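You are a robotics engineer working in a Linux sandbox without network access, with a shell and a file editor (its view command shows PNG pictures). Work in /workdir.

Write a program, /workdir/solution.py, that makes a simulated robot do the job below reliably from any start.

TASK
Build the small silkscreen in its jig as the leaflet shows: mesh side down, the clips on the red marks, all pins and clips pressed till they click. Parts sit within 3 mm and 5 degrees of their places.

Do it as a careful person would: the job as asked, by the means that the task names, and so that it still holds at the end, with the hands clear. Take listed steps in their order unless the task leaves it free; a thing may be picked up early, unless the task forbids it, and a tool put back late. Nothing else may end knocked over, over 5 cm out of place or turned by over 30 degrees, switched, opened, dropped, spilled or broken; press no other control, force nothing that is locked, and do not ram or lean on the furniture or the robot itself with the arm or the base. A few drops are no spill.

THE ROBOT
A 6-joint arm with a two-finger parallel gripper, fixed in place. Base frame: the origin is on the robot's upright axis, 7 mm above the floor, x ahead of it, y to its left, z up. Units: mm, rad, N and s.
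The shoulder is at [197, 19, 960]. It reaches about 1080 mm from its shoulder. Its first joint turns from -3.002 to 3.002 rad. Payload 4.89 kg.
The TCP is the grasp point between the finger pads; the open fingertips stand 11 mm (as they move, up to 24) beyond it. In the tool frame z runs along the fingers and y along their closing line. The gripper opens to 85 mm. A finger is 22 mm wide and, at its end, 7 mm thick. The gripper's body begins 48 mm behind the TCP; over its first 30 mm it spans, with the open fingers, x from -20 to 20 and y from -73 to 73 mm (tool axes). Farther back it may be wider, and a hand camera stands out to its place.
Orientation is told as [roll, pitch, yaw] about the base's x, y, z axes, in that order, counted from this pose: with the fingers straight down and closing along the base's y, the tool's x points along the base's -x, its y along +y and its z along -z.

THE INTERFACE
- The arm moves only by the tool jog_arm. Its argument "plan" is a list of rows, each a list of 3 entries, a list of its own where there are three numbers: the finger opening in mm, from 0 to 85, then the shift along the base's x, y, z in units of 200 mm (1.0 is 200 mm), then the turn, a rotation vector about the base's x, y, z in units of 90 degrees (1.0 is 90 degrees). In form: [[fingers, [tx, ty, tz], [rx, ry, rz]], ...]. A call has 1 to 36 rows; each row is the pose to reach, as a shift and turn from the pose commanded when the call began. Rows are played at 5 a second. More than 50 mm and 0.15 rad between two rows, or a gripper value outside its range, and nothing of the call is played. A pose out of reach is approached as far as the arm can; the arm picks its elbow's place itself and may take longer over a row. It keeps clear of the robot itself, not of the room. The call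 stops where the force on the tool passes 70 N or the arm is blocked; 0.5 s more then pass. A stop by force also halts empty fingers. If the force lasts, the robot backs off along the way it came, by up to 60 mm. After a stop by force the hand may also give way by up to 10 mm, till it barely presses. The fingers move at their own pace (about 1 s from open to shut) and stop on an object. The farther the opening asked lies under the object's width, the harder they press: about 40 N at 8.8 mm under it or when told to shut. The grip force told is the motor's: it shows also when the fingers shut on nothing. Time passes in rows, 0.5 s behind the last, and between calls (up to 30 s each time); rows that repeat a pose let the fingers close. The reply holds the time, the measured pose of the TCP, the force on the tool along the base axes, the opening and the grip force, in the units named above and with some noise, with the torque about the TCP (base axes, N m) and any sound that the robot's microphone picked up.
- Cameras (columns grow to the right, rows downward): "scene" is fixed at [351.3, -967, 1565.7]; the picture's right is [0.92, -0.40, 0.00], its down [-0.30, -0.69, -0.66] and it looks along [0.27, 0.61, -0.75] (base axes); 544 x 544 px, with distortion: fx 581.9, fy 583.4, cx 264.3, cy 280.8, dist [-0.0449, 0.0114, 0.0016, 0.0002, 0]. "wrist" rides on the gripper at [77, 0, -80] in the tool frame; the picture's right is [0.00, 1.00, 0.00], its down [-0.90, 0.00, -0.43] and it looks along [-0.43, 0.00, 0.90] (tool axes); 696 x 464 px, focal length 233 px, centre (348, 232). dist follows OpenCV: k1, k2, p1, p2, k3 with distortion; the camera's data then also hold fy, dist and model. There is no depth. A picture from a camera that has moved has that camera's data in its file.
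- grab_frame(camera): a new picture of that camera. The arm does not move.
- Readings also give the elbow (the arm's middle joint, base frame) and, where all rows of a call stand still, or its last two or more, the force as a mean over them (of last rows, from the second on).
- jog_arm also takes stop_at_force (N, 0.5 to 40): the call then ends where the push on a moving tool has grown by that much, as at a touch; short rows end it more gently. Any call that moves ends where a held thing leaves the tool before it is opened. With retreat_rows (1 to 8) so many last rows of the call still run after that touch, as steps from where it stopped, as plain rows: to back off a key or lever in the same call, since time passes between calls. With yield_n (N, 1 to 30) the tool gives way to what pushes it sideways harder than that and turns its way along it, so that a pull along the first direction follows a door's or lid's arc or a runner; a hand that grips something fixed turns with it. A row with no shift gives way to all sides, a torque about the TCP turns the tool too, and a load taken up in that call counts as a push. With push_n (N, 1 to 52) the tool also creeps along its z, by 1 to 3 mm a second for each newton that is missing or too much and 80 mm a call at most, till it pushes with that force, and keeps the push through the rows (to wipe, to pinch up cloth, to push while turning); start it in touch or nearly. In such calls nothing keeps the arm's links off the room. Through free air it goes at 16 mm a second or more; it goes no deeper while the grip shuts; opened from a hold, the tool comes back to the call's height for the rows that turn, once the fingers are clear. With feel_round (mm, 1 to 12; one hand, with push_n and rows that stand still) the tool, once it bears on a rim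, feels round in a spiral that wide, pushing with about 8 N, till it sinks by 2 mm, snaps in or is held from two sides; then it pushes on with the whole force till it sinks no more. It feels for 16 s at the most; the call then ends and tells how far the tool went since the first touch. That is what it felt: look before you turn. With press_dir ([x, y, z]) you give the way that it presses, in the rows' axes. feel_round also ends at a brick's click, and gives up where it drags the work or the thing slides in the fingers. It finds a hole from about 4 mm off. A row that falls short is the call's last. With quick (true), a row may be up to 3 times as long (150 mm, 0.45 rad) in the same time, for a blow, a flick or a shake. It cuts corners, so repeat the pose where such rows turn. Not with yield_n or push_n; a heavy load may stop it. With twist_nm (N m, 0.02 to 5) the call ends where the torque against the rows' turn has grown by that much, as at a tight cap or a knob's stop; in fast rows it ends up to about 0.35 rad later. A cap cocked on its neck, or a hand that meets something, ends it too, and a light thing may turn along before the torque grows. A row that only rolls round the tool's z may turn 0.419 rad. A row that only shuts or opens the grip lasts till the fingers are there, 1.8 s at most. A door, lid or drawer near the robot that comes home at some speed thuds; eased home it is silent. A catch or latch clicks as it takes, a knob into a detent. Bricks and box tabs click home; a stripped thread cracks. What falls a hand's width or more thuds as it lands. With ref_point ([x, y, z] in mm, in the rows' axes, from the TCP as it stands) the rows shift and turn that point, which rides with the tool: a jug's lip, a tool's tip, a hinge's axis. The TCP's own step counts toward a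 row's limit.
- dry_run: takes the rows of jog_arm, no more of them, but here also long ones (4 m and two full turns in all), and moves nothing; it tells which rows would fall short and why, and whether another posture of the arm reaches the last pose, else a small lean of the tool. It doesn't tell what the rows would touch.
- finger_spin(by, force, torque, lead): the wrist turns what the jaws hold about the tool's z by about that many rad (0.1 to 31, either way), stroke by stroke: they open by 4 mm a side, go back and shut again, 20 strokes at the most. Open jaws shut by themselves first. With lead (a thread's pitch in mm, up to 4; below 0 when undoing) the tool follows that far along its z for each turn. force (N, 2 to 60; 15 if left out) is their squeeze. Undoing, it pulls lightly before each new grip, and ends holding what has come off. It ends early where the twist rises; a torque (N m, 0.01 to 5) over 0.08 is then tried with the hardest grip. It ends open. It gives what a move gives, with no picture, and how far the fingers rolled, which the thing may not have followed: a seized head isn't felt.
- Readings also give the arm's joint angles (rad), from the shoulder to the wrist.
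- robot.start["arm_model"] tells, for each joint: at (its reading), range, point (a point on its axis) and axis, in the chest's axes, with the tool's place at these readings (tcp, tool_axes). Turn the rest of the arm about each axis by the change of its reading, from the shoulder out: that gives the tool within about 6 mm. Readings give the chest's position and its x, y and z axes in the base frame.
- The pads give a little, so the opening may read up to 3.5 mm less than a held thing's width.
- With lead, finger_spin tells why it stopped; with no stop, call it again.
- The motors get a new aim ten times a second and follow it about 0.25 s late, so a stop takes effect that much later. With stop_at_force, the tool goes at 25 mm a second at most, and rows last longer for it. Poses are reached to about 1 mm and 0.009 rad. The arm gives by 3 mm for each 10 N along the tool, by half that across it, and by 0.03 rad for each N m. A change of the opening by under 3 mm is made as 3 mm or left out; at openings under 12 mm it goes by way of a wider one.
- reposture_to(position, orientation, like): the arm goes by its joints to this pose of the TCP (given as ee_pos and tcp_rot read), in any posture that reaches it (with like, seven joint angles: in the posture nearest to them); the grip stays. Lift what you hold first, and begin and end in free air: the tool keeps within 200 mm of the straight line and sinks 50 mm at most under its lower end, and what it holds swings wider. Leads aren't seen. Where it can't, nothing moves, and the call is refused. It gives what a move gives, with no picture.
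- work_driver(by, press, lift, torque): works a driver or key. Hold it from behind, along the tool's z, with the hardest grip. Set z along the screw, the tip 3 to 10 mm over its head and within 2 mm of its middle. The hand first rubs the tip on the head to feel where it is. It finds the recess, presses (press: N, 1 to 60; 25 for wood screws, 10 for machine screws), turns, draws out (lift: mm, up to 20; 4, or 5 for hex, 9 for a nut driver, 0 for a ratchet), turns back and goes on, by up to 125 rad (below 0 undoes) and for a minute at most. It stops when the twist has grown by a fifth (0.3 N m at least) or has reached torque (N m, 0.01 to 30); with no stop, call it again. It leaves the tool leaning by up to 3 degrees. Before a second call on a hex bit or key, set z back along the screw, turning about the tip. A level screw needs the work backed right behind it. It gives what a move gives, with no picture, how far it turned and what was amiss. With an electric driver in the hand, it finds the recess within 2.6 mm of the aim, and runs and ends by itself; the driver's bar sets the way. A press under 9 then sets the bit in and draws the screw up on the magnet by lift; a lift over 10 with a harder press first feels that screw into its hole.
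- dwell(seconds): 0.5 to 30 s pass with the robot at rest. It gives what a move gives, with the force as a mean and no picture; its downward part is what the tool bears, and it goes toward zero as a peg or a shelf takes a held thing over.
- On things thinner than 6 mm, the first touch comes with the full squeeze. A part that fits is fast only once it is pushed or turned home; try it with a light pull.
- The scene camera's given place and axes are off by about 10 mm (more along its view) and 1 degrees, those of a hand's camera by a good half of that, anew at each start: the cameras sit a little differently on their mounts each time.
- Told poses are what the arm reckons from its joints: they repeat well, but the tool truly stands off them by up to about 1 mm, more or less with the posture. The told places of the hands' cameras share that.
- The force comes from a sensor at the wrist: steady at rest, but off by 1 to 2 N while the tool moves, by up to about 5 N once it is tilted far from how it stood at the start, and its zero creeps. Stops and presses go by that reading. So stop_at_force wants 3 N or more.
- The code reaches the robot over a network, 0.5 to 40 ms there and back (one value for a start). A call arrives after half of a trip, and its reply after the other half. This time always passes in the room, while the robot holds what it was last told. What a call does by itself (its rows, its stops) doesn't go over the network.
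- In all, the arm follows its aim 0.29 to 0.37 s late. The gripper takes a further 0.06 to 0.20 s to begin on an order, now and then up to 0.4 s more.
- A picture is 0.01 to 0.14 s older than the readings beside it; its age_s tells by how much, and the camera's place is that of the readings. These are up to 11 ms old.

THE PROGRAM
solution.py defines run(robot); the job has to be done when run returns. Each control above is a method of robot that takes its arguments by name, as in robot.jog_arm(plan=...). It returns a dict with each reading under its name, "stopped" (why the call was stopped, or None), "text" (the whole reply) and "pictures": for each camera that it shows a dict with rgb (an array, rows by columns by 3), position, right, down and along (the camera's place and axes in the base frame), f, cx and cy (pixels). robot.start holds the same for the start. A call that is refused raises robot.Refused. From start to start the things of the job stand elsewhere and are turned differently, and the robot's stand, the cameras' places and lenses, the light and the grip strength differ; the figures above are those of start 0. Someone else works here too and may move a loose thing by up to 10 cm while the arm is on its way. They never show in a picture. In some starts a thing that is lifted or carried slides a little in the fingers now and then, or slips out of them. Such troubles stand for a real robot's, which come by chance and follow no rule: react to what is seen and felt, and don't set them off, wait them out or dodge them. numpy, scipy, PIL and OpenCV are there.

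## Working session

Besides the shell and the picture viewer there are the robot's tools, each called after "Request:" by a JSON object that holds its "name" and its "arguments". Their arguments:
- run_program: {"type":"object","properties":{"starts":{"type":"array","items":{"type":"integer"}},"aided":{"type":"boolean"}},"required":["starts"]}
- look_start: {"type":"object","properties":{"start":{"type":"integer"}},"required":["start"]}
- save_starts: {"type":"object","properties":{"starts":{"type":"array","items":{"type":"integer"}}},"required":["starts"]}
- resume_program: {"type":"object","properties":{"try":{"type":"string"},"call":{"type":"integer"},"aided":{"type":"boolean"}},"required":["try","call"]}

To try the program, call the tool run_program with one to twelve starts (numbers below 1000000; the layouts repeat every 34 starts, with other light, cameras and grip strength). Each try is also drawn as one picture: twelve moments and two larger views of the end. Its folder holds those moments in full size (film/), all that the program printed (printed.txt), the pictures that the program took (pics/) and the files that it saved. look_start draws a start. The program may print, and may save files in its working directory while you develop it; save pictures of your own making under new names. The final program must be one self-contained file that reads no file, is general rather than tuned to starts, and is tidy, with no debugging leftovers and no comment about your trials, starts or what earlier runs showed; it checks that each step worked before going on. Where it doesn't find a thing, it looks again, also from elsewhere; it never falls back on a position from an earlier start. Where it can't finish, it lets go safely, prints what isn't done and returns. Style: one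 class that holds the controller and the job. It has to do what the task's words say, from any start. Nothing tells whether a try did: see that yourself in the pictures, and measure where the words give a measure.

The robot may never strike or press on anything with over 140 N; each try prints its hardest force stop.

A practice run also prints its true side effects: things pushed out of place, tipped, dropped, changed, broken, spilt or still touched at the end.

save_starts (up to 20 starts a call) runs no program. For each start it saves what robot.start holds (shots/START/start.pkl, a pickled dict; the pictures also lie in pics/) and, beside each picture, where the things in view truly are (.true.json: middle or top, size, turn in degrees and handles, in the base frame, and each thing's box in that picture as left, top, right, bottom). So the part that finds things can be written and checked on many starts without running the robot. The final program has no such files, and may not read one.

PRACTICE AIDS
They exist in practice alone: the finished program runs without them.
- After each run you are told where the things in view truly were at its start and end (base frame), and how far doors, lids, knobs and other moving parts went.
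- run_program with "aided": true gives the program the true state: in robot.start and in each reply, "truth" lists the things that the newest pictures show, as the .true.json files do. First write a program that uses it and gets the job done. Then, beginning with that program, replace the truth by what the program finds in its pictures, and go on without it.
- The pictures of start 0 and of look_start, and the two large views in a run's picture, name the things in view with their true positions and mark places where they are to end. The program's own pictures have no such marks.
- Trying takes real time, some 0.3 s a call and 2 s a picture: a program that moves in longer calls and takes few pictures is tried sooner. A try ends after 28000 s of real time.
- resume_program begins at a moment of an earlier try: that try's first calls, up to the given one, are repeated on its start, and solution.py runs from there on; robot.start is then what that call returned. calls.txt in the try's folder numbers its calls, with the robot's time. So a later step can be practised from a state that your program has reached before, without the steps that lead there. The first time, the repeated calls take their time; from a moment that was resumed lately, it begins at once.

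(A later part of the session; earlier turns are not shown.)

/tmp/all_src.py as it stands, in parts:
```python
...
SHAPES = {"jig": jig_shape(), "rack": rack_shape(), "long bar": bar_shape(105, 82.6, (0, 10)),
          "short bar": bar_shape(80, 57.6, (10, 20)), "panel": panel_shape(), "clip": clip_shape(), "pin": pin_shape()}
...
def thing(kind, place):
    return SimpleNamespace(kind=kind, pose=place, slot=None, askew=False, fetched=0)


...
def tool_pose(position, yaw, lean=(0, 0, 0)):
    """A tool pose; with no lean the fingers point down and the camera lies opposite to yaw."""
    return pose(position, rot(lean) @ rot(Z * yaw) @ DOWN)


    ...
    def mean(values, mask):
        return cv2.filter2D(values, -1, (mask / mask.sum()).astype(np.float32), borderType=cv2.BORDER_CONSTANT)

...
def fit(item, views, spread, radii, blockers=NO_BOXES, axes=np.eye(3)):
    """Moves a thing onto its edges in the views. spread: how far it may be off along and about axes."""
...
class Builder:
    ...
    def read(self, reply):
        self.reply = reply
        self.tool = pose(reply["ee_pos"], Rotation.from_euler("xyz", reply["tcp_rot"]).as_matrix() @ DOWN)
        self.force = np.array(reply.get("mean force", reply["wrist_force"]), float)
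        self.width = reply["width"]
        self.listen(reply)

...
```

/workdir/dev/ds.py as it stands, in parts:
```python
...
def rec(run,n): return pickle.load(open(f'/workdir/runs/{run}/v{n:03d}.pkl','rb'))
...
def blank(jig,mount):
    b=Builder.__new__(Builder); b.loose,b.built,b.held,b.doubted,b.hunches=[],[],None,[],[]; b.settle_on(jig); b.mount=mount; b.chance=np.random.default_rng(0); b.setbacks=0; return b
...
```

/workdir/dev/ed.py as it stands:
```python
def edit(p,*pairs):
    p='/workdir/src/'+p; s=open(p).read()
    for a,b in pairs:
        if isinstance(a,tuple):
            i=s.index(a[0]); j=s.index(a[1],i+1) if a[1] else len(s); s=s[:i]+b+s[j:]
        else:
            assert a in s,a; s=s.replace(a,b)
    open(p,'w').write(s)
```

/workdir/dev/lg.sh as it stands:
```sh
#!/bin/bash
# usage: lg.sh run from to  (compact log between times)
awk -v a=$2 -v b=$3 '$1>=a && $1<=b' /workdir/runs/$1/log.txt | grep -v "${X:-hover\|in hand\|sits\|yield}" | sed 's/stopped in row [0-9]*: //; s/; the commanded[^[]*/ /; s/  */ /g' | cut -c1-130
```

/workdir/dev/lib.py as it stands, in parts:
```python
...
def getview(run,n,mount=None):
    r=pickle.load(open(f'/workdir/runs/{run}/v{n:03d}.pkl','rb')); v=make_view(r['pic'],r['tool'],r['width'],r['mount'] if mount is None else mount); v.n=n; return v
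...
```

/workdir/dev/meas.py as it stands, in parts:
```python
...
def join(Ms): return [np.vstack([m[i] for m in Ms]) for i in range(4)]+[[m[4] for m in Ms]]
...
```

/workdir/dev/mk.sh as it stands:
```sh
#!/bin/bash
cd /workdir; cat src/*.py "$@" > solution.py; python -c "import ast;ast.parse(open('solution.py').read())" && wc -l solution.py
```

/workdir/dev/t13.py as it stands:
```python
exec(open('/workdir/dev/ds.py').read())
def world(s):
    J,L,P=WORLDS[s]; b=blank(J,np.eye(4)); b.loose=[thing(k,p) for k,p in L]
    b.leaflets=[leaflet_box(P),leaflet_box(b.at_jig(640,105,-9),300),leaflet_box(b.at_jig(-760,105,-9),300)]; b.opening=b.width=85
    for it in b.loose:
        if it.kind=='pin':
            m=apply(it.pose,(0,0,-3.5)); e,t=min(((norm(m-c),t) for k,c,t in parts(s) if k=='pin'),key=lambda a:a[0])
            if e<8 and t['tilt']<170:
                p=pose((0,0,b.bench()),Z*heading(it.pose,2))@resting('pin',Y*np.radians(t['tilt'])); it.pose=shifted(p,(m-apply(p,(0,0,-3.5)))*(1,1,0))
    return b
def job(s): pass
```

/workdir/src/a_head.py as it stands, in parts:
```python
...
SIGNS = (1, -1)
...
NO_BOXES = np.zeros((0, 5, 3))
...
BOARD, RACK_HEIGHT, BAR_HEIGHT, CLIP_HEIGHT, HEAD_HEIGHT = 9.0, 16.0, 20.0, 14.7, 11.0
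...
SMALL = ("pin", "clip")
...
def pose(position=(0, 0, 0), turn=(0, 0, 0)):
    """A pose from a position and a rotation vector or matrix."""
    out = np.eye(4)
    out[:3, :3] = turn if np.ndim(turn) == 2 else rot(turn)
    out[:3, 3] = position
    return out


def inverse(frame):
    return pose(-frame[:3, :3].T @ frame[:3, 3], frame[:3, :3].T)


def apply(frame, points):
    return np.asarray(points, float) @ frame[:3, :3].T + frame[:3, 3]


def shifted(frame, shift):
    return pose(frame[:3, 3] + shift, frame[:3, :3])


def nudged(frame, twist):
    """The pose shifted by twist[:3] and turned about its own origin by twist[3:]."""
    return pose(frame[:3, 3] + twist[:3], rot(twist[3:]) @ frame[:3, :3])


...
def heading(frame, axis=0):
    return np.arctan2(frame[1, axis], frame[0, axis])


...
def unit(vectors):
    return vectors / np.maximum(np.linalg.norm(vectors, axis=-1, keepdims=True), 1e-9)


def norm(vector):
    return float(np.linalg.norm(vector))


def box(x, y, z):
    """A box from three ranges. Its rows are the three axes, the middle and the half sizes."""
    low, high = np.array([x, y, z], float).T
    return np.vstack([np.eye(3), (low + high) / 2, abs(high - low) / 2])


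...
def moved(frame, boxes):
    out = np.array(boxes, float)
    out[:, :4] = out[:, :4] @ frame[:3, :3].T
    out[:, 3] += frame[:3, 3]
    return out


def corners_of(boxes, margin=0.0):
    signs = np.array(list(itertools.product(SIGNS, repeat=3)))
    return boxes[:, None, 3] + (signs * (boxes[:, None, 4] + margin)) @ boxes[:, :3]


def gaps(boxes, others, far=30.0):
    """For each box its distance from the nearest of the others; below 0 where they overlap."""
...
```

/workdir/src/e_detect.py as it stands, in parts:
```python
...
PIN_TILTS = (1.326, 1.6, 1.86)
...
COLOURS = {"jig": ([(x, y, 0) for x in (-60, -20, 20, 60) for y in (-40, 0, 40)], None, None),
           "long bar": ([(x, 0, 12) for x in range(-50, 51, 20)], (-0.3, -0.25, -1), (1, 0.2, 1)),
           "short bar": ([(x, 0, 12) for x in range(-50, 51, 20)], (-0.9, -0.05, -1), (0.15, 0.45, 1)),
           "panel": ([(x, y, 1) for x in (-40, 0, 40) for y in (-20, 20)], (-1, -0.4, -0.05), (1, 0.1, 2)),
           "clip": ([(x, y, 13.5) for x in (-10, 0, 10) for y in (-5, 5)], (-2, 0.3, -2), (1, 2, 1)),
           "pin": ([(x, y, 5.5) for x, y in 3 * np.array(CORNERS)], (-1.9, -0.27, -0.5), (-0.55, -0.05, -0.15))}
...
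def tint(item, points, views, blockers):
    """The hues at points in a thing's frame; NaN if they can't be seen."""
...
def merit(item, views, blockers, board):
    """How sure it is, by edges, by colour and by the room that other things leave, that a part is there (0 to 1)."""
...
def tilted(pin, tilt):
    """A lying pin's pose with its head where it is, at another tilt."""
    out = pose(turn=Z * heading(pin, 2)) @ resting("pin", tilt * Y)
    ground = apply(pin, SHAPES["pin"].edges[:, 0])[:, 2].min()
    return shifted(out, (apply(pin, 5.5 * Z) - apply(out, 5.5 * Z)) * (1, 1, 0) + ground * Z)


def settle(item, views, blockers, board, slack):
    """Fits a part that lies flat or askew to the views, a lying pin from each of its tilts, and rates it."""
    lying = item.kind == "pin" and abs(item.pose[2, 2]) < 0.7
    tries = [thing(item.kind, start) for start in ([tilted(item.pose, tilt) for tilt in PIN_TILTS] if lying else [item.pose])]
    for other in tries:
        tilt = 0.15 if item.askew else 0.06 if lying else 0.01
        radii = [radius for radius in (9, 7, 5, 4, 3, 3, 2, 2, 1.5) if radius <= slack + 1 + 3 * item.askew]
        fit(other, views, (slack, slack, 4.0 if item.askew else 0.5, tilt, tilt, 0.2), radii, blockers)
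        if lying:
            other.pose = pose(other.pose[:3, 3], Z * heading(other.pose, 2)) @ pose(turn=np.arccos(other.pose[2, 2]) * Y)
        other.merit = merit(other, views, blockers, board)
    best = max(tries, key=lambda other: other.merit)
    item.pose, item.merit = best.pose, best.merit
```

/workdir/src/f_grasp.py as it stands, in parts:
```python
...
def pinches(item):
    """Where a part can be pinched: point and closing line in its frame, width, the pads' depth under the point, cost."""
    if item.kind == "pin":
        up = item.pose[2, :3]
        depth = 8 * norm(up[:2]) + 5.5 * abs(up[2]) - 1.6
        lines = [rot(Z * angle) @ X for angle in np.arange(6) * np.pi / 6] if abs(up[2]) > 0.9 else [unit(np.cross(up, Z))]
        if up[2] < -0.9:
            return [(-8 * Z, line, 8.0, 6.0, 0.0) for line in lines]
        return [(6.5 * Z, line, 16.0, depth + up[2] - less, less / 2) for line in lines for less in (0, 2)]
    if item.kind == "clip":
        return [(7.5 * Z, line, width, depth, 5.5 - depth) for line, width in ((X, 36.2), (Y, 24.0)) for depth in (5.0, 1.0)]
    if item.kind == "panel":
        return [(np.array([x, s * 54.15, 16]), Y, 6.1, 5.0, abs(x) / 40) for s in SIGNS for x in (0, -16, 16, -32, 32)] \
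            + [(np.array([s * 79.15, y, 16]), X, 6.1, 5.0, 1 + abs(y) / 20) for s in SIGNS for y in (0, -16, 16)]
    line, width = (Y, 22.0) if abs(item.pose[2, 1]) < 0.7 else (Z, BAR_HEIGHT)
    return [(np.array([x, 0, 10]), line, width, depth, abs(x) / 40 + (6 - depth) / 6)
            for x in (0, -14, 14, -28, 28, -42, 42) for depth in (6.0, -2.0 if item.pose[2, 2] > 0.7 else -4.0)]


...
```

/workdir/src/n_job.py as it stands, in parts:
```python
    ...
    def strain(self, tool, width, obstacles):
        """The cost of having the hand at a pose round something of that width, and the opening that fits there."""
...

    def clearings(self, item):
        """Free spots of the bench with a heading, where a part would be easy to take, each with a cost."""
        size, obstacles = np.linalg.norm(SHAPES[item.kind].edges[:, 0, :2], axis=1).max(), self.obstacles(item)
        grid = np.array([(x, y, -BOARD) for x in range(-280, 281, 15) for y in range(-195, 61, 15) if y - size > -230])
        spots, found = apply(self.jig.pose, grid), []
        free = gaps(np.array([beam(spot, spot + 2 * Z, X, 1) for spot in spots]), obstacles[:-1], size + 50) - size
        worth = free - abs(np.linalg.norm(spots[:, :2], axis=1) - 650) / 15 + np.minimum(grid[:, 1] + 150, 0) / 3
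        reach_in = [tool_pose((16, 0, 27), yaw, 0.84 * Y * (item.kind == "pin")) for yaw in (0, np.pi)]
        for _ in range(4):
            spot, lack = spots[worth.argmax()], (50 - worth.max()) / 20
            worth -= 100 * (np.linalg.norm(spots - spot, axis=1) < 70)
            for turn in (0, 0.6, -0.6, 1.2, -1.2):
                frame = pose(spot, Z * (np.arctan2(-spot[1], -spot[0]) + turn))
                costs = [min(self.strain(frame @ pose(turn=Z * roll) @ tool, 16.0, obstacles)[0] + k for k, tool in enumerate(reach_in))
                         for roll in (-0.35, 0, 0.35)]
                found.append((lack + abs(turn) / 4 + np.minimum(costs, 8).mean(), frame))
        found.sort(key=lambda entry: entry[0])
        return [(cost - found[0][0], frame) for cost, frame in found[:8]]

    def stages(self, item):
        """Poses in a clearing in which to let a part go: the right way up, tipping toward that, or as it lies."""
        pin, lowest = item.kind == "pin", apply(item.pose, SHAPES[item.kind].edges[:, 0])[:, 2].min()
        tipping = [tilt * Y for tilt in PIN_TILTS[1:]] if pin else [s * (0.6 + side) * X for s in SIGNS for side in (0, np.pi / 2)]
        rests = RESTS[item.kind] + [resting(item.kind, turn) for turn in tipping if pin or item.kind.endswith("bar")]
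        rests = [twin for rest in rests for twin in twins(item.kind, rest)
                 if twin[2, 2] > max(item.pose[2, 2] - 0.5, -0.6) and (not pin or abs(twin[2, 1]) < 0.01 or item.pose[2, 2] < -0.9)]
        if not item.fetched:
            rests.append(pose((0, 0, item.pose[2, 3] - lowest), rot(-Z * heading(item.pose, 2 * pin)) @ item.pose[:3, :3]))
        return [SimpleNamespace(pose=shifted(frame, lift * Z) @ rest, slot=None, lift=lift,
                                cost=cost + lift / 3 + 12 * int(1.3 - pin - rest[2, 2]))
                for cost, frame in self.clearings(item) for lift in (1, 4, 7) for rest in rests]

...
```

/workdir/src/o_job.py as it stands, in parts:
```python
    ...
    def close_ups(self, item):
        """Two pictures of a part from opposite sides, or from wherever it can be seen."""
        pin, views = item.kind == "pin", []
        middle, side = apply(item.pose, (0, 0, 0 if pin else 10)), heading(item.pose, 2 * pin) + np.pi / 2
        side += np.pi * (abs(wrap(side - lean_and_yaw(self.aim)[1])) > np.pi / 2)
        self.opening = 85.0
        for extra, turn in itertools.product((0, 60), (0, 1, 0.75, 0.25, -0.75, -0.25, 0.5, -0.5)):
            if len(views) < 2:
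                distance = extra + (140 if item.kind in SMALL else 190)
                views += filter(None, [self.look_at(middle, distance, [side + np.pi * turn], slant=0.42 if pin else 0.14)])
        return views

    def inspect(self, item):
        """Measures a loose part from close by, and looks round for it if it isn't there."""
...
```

```bash
cd /workdir && dev/lg.sh 021_start29 0 1000 | grep -v "shut" | head -50
```

```text
 55 found lo 0.92 lo 0.91 sh 0.91 sh 0.89 cl 0.82 cl 0.78 cl 0.77 cl 0.72 pi 0.77 pi 0.73 pi 0.70 pi 0.60 pa 0.89 missing [] 5 15
 82 inspect long bar [16, 17] merit 0.86 tilt 0.4 [-152.75 -8.88 -8.88] T [ 0.4 0.6 -0.1] tilt 0/0
 82 EXPERIMENT long bar [0.97 0. 0. ] 5.871000854684732
 82 way cost 5.9 slot None lean 0/56 cam low 38 28
 112 TROUBLE stopped on the way the held thing left the tool [-190.45 -22.29 80.12]
 139 found lo 0.88 sh 0.89 sh 0.87 cl 0.80 cl 0.80 cl 0.76 cl 0.70 pi 0.78 pi 0.77 pi 0.70 pi 0.52 pa 0.88 lo 0.89 missing [] 19 3
 178 inspect long bar [34, 35] merit 0.91 tilt 179.9 [-158.49 -14.32 11.38] T [-0.1 0. -0.4] tilt 180/180
 178 way cost 24.8 slot None lean 0/56 cam low 38 28
 215 SLID
 217 put (0, 0) short 11.2 [ 2.8 -0.8 1.1]
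 235 inspect long bar [38, 39] merit 0.00 tilt 124.3 [-287.58 -63.62 11.45] T [2.9 0.7 5.2] tilt 172/124
 235 round merit 0.53 tilt 8.6 [-280.21 -58.7 11.63] T [ -1.2 0.2 -10.5] tilt 172/9
 235 way cost 0.2 slot 1 lean 23/16 cam low 38 38
 262 SLID
 266 put (0, 0) short 4.7 [0.8 0.2 1.5]
 283 press -0 N touch -4.2 end [-0.1 0.35 -4.16]
 292 TROUBLE a long bar doesn't sit in its place None [ -0.08 -19.87 129.52]
 318 found lo 0.87 sh 0.89 sh 0.85 cl 0.79 cl 0.76 cl 0.74 cl 0.74 pi 0.78 pi 0.72 pi 0.67 pi 0.59 pa 0.86 lo 0.91 missing [] 46 6
 356 inspect long bar [61, 62] merit 0.91 tilt 179.9 [ -0.27 -68.87 20.42] T [-0.1 0.1 -0.4] tilt 180/180
 356 way cost 24.8 slot None lean 0/56 cam high 38 28
 397 put (0, 0) short 12.1 [ 2.4 -1.3 1.5]
 410 inspect long bar [65, 66] merit 0.00 tilt 124.8 [-286.87 -62.88 11.36] T [ 5.3 -12.6 5.4] tilt 173/125
 410 round merit 0.36 tilt 175.6 [-266.32 -53.95 26.89] T [-0.9 -0.1 -5.9] tilt 173/176
 410 TROUBLE a long bar isn't where it was None [-327.39 -73.07 115.72]
 452 found lo 0.89 sh 0.85 sh 0.80 cl 0.82 cl 0.82 cl 0.73 cl 0.70 pi 0.70 pi 0.70 pi 0.70 pi 0.68 pa 0.88 lo 0.36 missing [] 67 8
 492 inspect long bar [82, 83] merit 0.89 tilt 0.2 [-203.31 11.2 -8.84] T [ 0.1 -0.2 -0.1] tilt 0/0
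 492 way cost 0.5 slot 0 lean 11/11 cam low 38 38
 508 put (0, 0) short 9.7 [ 0.4 -0.2 0.7]
 512 put (1, 0) short 5.5 [0.3 0.9 1.5]
 540 inspect long bar [88, 89] merit 0.31 tilt 171.9 [-270.58 -40.4 19.51] T [-13.8 -4.8 1.4] tilt 173/172
 540 round merit 0.54 tilt 8.2 [-266.22 -55.83 11.72] T [ -1.2 0.2 -10.6] tilt 173/8
 559 inspect long bar [90, 91] merit 0.52 tilt 8.9 [-266.43 -56.1 11.8 ] T [ -1. 0.2 -10.7] tilt 173/9
 559 round merit 0.54 tilt 9.1 [-266.49 -56.14 11.8 ] T [ -1. 0.2 -10.7] tilt 173/9
 559 way cost 0.0 slot 1 lean 13/4 cam low 38 38
 587 put (0, 0) short 10.6 [0.4 0.2 2.5]
 591 put (1, 0) short 10.2 [ 0.7 -0.5 -0.4]
 595 put (-1, 0) short 10.3 [ 1. -0.9 0. ]
 598 put (0, 1) short 9.7 [ 1.1 -0.5 0. ]
 602 put (0, -1) short 9.7 [-0.4 0.7 1.6]
 606 put (2, 0) short 9.6 [0.3 0.3 1.1]
 610 put (-2, 0) short 9.6 [ 1.2 -0.5 -0.3]
 614 put (3, 0) short 9.7 [ 1.2 -0.1 1.5]
 617 put (1, 1) short 14.6 [ 1.8 0.3 -1.4]
 621 put (1, -1) short 9.2 [-0.1 0.3 0.3]
 625 put (-1, 1) short 10.7 [ 3.3 0.5 -2.2]
 629 put (-1, -1) short 9.0 [ 0.1 -0.1 0.5]
 630 TROUBLE a long bar didn't go in None [ -2.48 -69.14 46.32]
 706 found sh 0.90 sh 0.81 cl 0.83 cl 0.77 cl 0.75 cl 0.74 pi 0.72 pi 0.72 pi 0.69 pi 0.69 pa 0.87 missing ['long bar'] 94 108
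 706 TROUBLE a long bar wasn't found None [ 0.27 20.33 119.82]
 775 found sh 0.90 sh 0.82 cl 0.77 cl 0.74 cl 0.71 cl 0.69 pi 0.78 pi 0.75 pi 0.72 pi 0.66 pa 0.89 missing ['long bar'] 111 125
```

```bash
cd /workdir && dev/lg.sh 021_start5 740 1200 | grep -v "found" | grep -A100 "inspect clip" | head -42; echo; X="hover\|in hand\|sits\|yield\|found\|put\|way\|EXP" dev/lg.sh 021_start7 0 1400 | grep "clip\|round\|TROU\|shut" | tail -28 | cut -c1-110
```

```text
 794 inspect clip [92, 93] merit 0.91 tilt 0.1 [ 185.86 -215.05 -7.87] T [-0.1 -0.4 -0.5] tilt 0/0
 794 EXPERIMENT clip [0. 1.57 0. ] 4.09691660759626
 794 way cost 4.1 slot None lean 34/56 cam high 40 40
 802 shut short 0.3 24.0 36.5
 811 put (0, 0) short -0.4 [-2.3 -0.2 3.6]
 823 inspect clip [96, 97] merit 0.72 tilt 90.1 [-206.94 38. 9.4 ] T [ 0.4 -0.7 -0.5] tilt 90/90
 823 EXPERIMENT clip [0. 3.14 0. ] 5.525559766142451
 823 way cost 5.5 slot None lean 48/42 cam low 40 40
 831 shut short 0.1 24.0 36.8
 839 put (0, 0) short -1.6 [-1.1 0.3 1.6]
 852 inspect clip [100, 101] merit 0.70 tilt 179.8 [-205.29 30.04 6.34]
 852 way cost 20.5 slot None lean 48/42 cam high 40 40
 861 shut short -0.3 0.0 26.6
 863 TROUBLE the fingers missed a clip None [-207.67 42.54 17.92]
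 926 inspect clip [120, 121] merit 0.73 tilt 0.6 [ 129.85 -142.06 -8.21] T [ 0.3 0. -0.2] tilt 0/1
 926 way cost 0.6 slot 1 lean 0/1 cam low 52 52
 932 shut short -0.0 36.5 36.7
 942 put (0, 0) short 1.5 [-0.4 0.6 6.1]
 954 press 34 N touch 1.8 end [ 0.54 0.54 -0.2 ] snap
 965 inspect clip [124, 125] merit 0.77 tilt 0.5 [309.15 -45.61 -8.66] T [ 0.2 -0.6 0.3] tilt 0/0
 965 way cost 0.6 slot 3 lean 11/11 cam high 52 52
 976 shut short 0.3 36.5 36.8
 983 put (0, 0) short 0.6 [0.4 0.3 4. ]
 993 press 23 N touch 1.9 end [-0.26 0.3 -0. ] snap
1002 inspect clip [128, 129] merit 0.84 tilt 0.0 [-144.28 -200. -8.04] T [ 0.4 -0.1 -0.3] tilt 0/0
1002 EXPERIMENT clip [1.57 0. 0. ] 6.605478112166404
1002 way cost 6.6 slot None lean 34/56 cam high 52 52
1009 shut short -0.5 36.5 36.6
1017 put (0, 0) short -3.8 [ 0.4 -3. -4.1]
1028 inspect clip [132, 133] merit 0.67 tilt 89.8 [-272.45 -27.47 3.71] T [ 0.4 0. -0.8] tilt 90/90
1028 way cost 3.8 slot 2 lean 48/42 cam high 52 52
1040 shut short 0.4 36.5 36.9
1051 put (0, 0) short 1.2 [ 1.4 -2. 0.4]
1063 press 21 N touch 1.8 end [ 0.61 0.63 -0.2 ] snap
1072 inspect clip [136, 137] merit 0.74 tilt 179.4 [-204.4 29.9 6.36] T [ 0.2 -0. -1.1] tilt 180/179
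1072 way cost 20.5 slot None lean 48/41 cam high 40 40
1081 shut short 0.1 0.0 29.9
1083 TROUBLE the fingers missed a clip None [-206.78 42.43 18.32]
1138 inspect clip [154, 155] merit 0.62 tilt 179.3 [-204.48 29.93 6.1 ] T [ 0.2 -0.1 -0.9] tilt 180/179
1138 way cost 20.7 slot None lean 48/41 cam high 40 40
1147 shut short -0.2 0.0 26.4
1149 TROUBLE the fingers missed a clip None [-206.8 43.04 18.02]

 898 shut short 0.0 6.0 44.0
 925 inspect clip [105, 106] merit 0.75 tilt 0.5 [ 288.71 -103.36 -8.28] T [ 0.4 -0.3 -0. ] tilt 0/0
 934 shut short 0.3 24.0 45.2
 959 inspect clip [109, 110] merit 0.64 tilt 90.1 [ 242.15 -112.28 9.57] T [-0.1 0.1 -0.5] tilt 90/90
 969 shut short 0.7 24.0 44.7
 990 inspect clip [113, 114] merit 0.56 tilt 179.8 [ 244.21 -118.37 6.25] T [ 0.1 -0.1 0.1] tilt 180/180
 990 round merit 0.60 tilt 179.4 [ 244.17 -118.16 6.55] T [-0.2 -0.2 -0.2] tilt 180/179
1004 shut short 0.0 0.0 35.1
1006 TROUBLE the fingers missed a clip None [ 240. -106.13 18.52]
1076 inspect clip [133, 134] merit 0.81 tilt 0.1 [ 168.98 -191.2 -7.94] T [-0.3 -0.5 -0.3] tilt 0/0
1087 shut short -0.2 36.3 44.6
1118 inspect clip [137, 138] merit 0.64 tilt 0.6 [ 0.85 -217.89 -8.37] T [ 0.5 -0.3 0.1] tilt 0/1
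1129 shut short 0.1 36.3 44.9
1163 inspect clip [141, 142] merit 0.49 tilt 179.3 [ 242. -119.21 6.21] T [-0.2 -0.4 0.1] tilt 180/179
1163 round merit 0.43 tilt 0.1 [ 242.12 -119.24 -9.27] T [-0.1 -0.3 1. ] tilt 180/0
1163 TROUBLE a clip isn't where it was None [ 294.77 -100.84 56.02]
1226 inspect clip [158, 159] merit 0.89 tilt 0.9 [321.69 49.38 -8.37] T [-0.3 -0.9 0.1] tilt 0/1
1238 shut short 0.3 36.3 43.3
1260 inspect clip [162, 163] merit 0.61 tilt 89.9 [-186.51 -142.74 3.51] T [ 0.1 -0.4 -0.5] tilt 90/90
1273 shut short -0.4 36.3 45.0
1303 inspect clip [166, 167] merit 0.50 tilt 178.8 [ 242.08 -119.34 6.04] T [-0.1 -0.4 0.3] tilt 180/179
1303 round merit 0.50 tilt 178.8 [ 242.06 -119.32 6.33] T [-0.2 -0.4 -0. ] tilt 180/179
1316 shut short 0.0 0.0 31.7
1318 TROUBLE the fingers missed a clip None [ 238.04 -107.58 18.32]
1375 inspect clip [184, 185] merit 0.59 tilt 179.2 [ 237.63 -121.15 6.01] T [-0.5 -0.8 0.3] tilt 180/179
1375 round merit 0.59 tilt 178.9 [ 237.64 -121.16 6. ] T [-0.5 -0.8 0.3] tilt 180/179
1388 shut short -0.2 0.0 34.9
1390 TROUBLE the fingers missed a clip None [ 232.68 -109.14 18.22]
```

```bash
cd /workdir && cat > /tmp/e.py <<'E'
exec(open('/workdir/dev/ed.py').read())
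edit('f_grasp.py',(('        return [(7.5 * Z, line, width, depth, 5.5 - depth)','    if item.kind == "panel"'),'''        holds = [(0, X, 36.2), (14, Y, 24.0), (-14, Y, 24.0)] + [(0, Y, 24.0)] * int(item.pose[2, 2] > -0.7)
        return [(np.array([x, 0, 7.5]), line, width, depth, 5.5 - depth + abs(x) / 10) for x, line, width in holds
                for depth in (5.0, 1.0) if x * item.pose[2, 0] > -5]
'''))
edit('e_detect.py',(('def settle(',None),'''def variants(item):
    """A part's pose and the poses that it is easily mistaken for."""
    if item.kind == "pin":
        return [tilted(item.pose, tilt) for tilt in PIN_TILTS] if abs(item.pose[2, 2]) < 0.7 else [item.pose]
    poses = [item.pose]
    if item.kind != "panel":
        poses.append(item.pose @ pose(SHAPES[item.kind].edges[:, 0, 2].max() * Z, np.pi * X))
    if item.askew and item.kind.endswith("bar"):
        poses += [shifted(poses[1], s * 10 * Z) for s in SIGNS]
        poses += [nudged(item.pose, np.r_[0, 0, 0, s * 0.1 * np.cross(Z, item.pose[:3, 0])]) for s in SIGNS]
    return poses


def settle(item, views, blockers, board, slack):
    """Fits a part that lies flat or askew to the views, from each of its variants, and rates it."""
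    lying = item.kind == "pin" and abs(item.pose[2, 2]) < 0.7
    tries = [thing(item.kind, start) for start in variants(item)]
    for other in tries:
        tilt = 0.15 if item.askew else 0.06 if lying else 0.01
        radii = [radius for radius in (9, 7, 5, 4, 3, 3, 2, 2, 1.5) if radius <= slack + 1 + 3 * item.askew]
        fit(other, views, (slack, slack, 4.0 if item.askew else 0.5, tilt, tilt, 0.2), radii, blockers)
        if lying:
            other.pose = pose(other.pose[:3, 3], Z * heading(other.pose, 2)) @ pose(turn=np.arccos(other.pose[2, 2]) * Y)
        other.merit = merit(other, views, blockers, board)
    best = max(tries, key=lambda other: other.merit)
    item.pose, item.merit = best.pose, best.merit
'''))
edit('o_job.py',('slant=0.42 if pin else 0.14','slant=0.42 if item.kind in SMALL else 0.14'))
edit('n_job.py',(('    def clearings(','    def stages'),'''    def clearings(self, item):
        """Free spots with a heading, on the bench or the jig's board, where a part would be easy to take; each with a cost."""
        pin, obstacles = item.kind == "pin", self.obstacles(item)
        half = np.maximum(abs(SHAPES[item.kind].edges[:, 0, :2]).max(axis=0), 18)
        footprint = [box((-half[0], half[0]), (-half[1], half[1]), (0, 2))]
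        spots = apply(self.jig.pose, [(x, y, -BOARD) for x in range(-280, 281, 15) for y in range(-195, 61, 15)])
        turns = (0, 0.6, -0.6, 1.2, -1.2) if item.kind in SMALL else np.arange(-6, 6) * np.pi / 12
        frames = np.array([pose(spot, Z * (np.arctan2(-spot[1], -spot[0]) + turn)) for spot in spots for turn in turns] + [self.jig.pose])
        prints, spots = np.concatenate([moved(frame, footprint) for frame in frames]), frames[:, :3, 3]
        free = np.r_[gaps(prints[:-1], obstacles[:-1], 50.0), gaps(prints[-1:], obstacles[1:-1], 50.0) - 200 * (item.kind in SMALL)]
        x, y, _ = np.moveaxis(apply(inverse(self.jig.pose), corners_of(prints)), 2, 0)
        brink = np.maximum(-215 - y.min(axis=1), abs(x).max(axis=1) - 320)
        worth = free - abs(np.linalg.norm(spots[:, :2], axis=1) - 650) / 15 + np.minimum(y.mean(axis=1) + 150, 0) / 3
        worth[(free < 3) | (brink > 0)] = -np.inf
        reach_in, found = [tool_pose((16, 0, 27), yaw, 0.84 * Y * pin) for yaw in (0, np.pi)], []
        while len(found) < 20 and worth.max() > -np.inf:
            apart = np.linalg.norm(spots - spots[worth.argmax()], axis=1)
            for index in np.flatnonzero((apart < 1) & (worth > -np.inf)):
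                costs = [min(self.strain(frames[index] @ pose(turn=Z * roll) @ tool, 16.0, obstacles)[0] + k for k, tool in enumerate(reach_in))
                         for roll in (-0.35, 0, 0.35)]
                astray = 1 + frames[index, :2, 0] @ unit(spots[index, :2])
                found.append((astray / 2 - worth[index] / 20 + np.minimum(costs, 8).mean(), frames[index]))
            worth[apart < 70] = -np.inf
        found.sort(key=lambda entry: entry[0])
        return [(cost - found[0][0], frame) for cost, frame in found[:8]]

'''))
E
python /tmp/e.py; sed -n 20,40p dev/ds.py; cat dev/t18.py
cat > dev/t26.py <<'E'
exec(open('/workdir/dev/ds.py').read())
def job(a):
    run,n,kind,xy=a
    r=rec(run,n+1); b=blank(r['world'][0][1],r['mount']); b.board=tint(b.jig,COLOURS['jig'][0],[getview(run,k) for k in range(5,16)],NO_BOXES)
    for k,p,slot in r['world'][2:]:
        t=thing(k,p); t.slot=slot; (b.loose if slot is None else b.built).append(t)
    it=min((i for i in b.loose if i.kind==kind),key=lambda i:norm(apply(inverse(b.jig.pose),i.pose[:3,3])[:2]-xy))
    V=[getview(run,n),getview(run,n+1)]
    for v in V: v.n=0
    b.close_ups=lambda item:V; out=[]; t=time.time()
    globals()['true']=lambda *a:''; globals()['log']=lambda *x: out.append(' '.join(str(y) for y in x if isinstance(y,str)))
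    try: b.inspect(it)
    except Trouble as e: out.append(str(e))
    return f'{a} {out} {time.time()-t:.0f}s'
with Pool(2) as p: print('\n'.join(p.map(job,eval(sys.argv[1]))))
E
python dev/t26.py "[('021_start29',38,'long bar',(-280,-60)),('021_start29',65,'long bar',(-280,-60)),('021_start29',88,'long bar',(-280,-60)),('021_start29',90,'long bar',(-280,-60)),('021_start7',141,'clip',(242,-119)),('021_start7',166,'clip',(242,-119))]"
```

```text
        run,a,z=key; r=rec(run,z); b=blank(r['world'][0][1],r['mount']); S=[getview(run,n) for n in range(a,z+1)]; s=int(run.split('start')[1])
        b.board=tint(b.jig,COLOURS['jig'][0],[getview(run,n,r['mount']) for n in range(5,16)],NO_BOXES)
        for k,p,slot in r['world'][2:]:
            if slot is not None: t=thing(k,p); t.slot=slot; b.built.append(t)
        T=[]
        for n in range(z,a-1,-1):
            for t in tlist(rec(run,n)['truth']):
                c=np.array(t['centre'])
                if t['name'] in KIND and not any(k==KIND[t['name']] and norm(c-c2)<6 for k,c2,_ in T): T.append((KIND[t['name']],c,t))
        T=[(k,c,t) for k,c,t in T if not any(o.kind==k and norm(apply(o.pose,MID.get(k,(0,0,10)))-c)<5 for o in b.built)]
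    P=b.jig.pose@inverse(WORLDS[s%34][0])@WORLDS[s%34][2]
    b.leaflets=[leaflet_box(P)]+[leaflet_box(b.at_jig(x,105,-9),300) for x in (640,-760)]
    return b,S,T
def again(*nums):
    out=[]
    for num in nums:
        for f in sorted(glob.glob(f'/workdir/runs/{num}_*/log.txt')):
            out+=[(f.split('/')[-2],int(l.split()[-2]),int(l.split()[-1])) for l in open(f) if ' found ' in l]
    return out
def injig(b,p): return apply(inverse(b.jig.pose),p)
exec(open('/workdir/dev/ds.py').read())
def job(key):
    b,S,T=scene(key); t0=time.time(); G=[]; g=b.guesses
    def rec_(*a): r=g(*a); G.extend(r); return r
    b.guesses=rec_; b.find(S)
    def err(it): return min([(norm(apply(it.pose,MID.get(it.kind,(0,0,10)))-c),t['tilt']) for k,c,t in T if k==it.kind],default=(999,0))
    s=f'{key} {time.time()-t0:.0f}s'
    for k in RESTS:
        m=[it.merit for it in b.loose if it.kind==k and err(it)[0]<5]; f=[it.merit for it in G if it.kind==k and err(it)[0]>17 and gaps(bulk([it]),bulk(b.loose)).min()>-4 or any(it is o for o in b.loose) and it.kind==k and err(it)[0]>17]
        if m or f: s+=f' {k[:2]} {min(m,default=0):.2f}/{max(f,default=0):.2f}'.replace('0.','.')
    for it in b.loose:
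        e,tl=err(it); tilt=np.degrees(np.arccos(it.pose[2,2]))
        if e>2.8 or abs(tilt-tl)>20: s+=f' [{it.kind} e{e:.1f} m{it.merit:.2f} t{tilt:.0f}/{tl} {injig(b,it.pose[:3,3]).round()}]'
    s+=''.join(f' MISSING {k}' for k in RESTS if b.missing(k))
    return s
if __name__=='__main__':
    keys=eval(sys.argv[1])
    with Pool(2) as p: print('\n'.join(p.map(job,keys,1)))
('021_start29', 38, 'long bar', (-280, -60)) ['inspect long bar merit 0.00 tilt 124.3 ', '  round merit 0.85 tilt 171.8 '] 22s
('021_start29', 65, 'long bar', (-280, -60)) ['inspect long bar merit 0.00 tilt 124.8 ', '  round merit 0.86 tilt 172.4 ', 'inspect long bar merit 0.86 tilt 172.4 '] 23s
('021_start29', 88, 'long bar', (-280, -60)) ['inspect long bar merit 0.31 tilt 172.5 ', '  round merit 0.91 tilt 172.2 '] 22s
('021_start29', 90, 'long bar', (-280, -60)) ['inspect long bar merit 0.51 tilt 8.4 ', '  round merit 0.85 tilt 172.1 '] 23s
('021_start7', 141, 'clip', (242, -119)) ['inspect clip merit 0.49 tilt 179.3 ', '  round merit 0.49 tilt 179.6 '] 5s
('021_start7', 166, 'clip', (242, -119)) ['inspect clip merit 0.50 tilt 178.8 ', '  round merit 0.50 tilt 178.8 '] 5s
```

```bash
cd /workdir && timeout 550 python dev/t14.py | awk '{printf "%s | ", $0}' | sed 's/  */ /g'; dev/mk.sh dev/log.py
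```

```text
 0 pS1.4 5s | 1 pS1.6 pS1.3 p5.4 5s | 2 pR31:2.6 pR9:2.5 cS2.6 7s | 3 4s | 4 pS2.4 4s | 5 p4.5 5s | 6 p4.8 pR31:3.3 p4.6 6s | 7 pR30:2.4 pR31:2.4 pS2.9 p4.8 pR9:2.5 p5.3 13s | 8 pR31:2.4 pR17:4.1 p4.8 pR19:3.9 p5.4 cS2.6 7s | 9 pR31:2.6 5s | 10 p5.2 cS1.8 c6.1 6s | 11 pS1.3 p4.6 p5.5 c6.7 5s | 12 pS1.3 p5.3 5s | 13 pS3.0 p4.6 7s | 14 pR20:2.6 pR9:2.6 p4.6 pS1.3 p4.6 cS2.0 6s | 15 pR31:2.4 pR31:2.6 p4.6 pR19:4.5 p5.4 cS1.8 9s | 16 p5.0 p4.7 pR19:5.4 p5.4 5s | 17 pS1.4 5s | 18 pS2.7 pS1.3 cS1.8 5s | 19 p4.7 pR16:2.8 p5.4 4s | 20 pR31:3.1 pS1.3 p5.3 pR19:3.1 p5.4 7s | 21 pR29:2.4 pS1.3 p4.6 pS1.3 p5.4 6s | 22 pS2.4 p5.3 p4.5 cS1.8 5s | 23 pR31:2.5 pS3.4 pR19:3.3 pR31:2.8 p5.4 8s | 24 p4.8 5s | 25 p5.4 pR31:2.6 5s | 26 pS1.3 p4.8 4s | 27 pR20:3.5 pR9:3.2 p5.4 7s | 28 pR31:2.7 pS1.3 cR43:5.2 6s | 29 [pin NONE [251. -35. -1.] r1027] cS1.8 6s | 30 pS1.5 pS1.3 pS1.3 p5.4 cR37:2.4 cS1.9 7s | 31 pR31:2.7 pR31:2.8 pR30:2.6 p5.4 7s | 32 pS1.6 pS1.3 pS1.3 p5.4 cS1.8 5s | 33 pR19:2.6 pR16:2.6 pR18:3.7 pR31:2.4 p5.4 cS3.2 7s | 1521 solution.py
```

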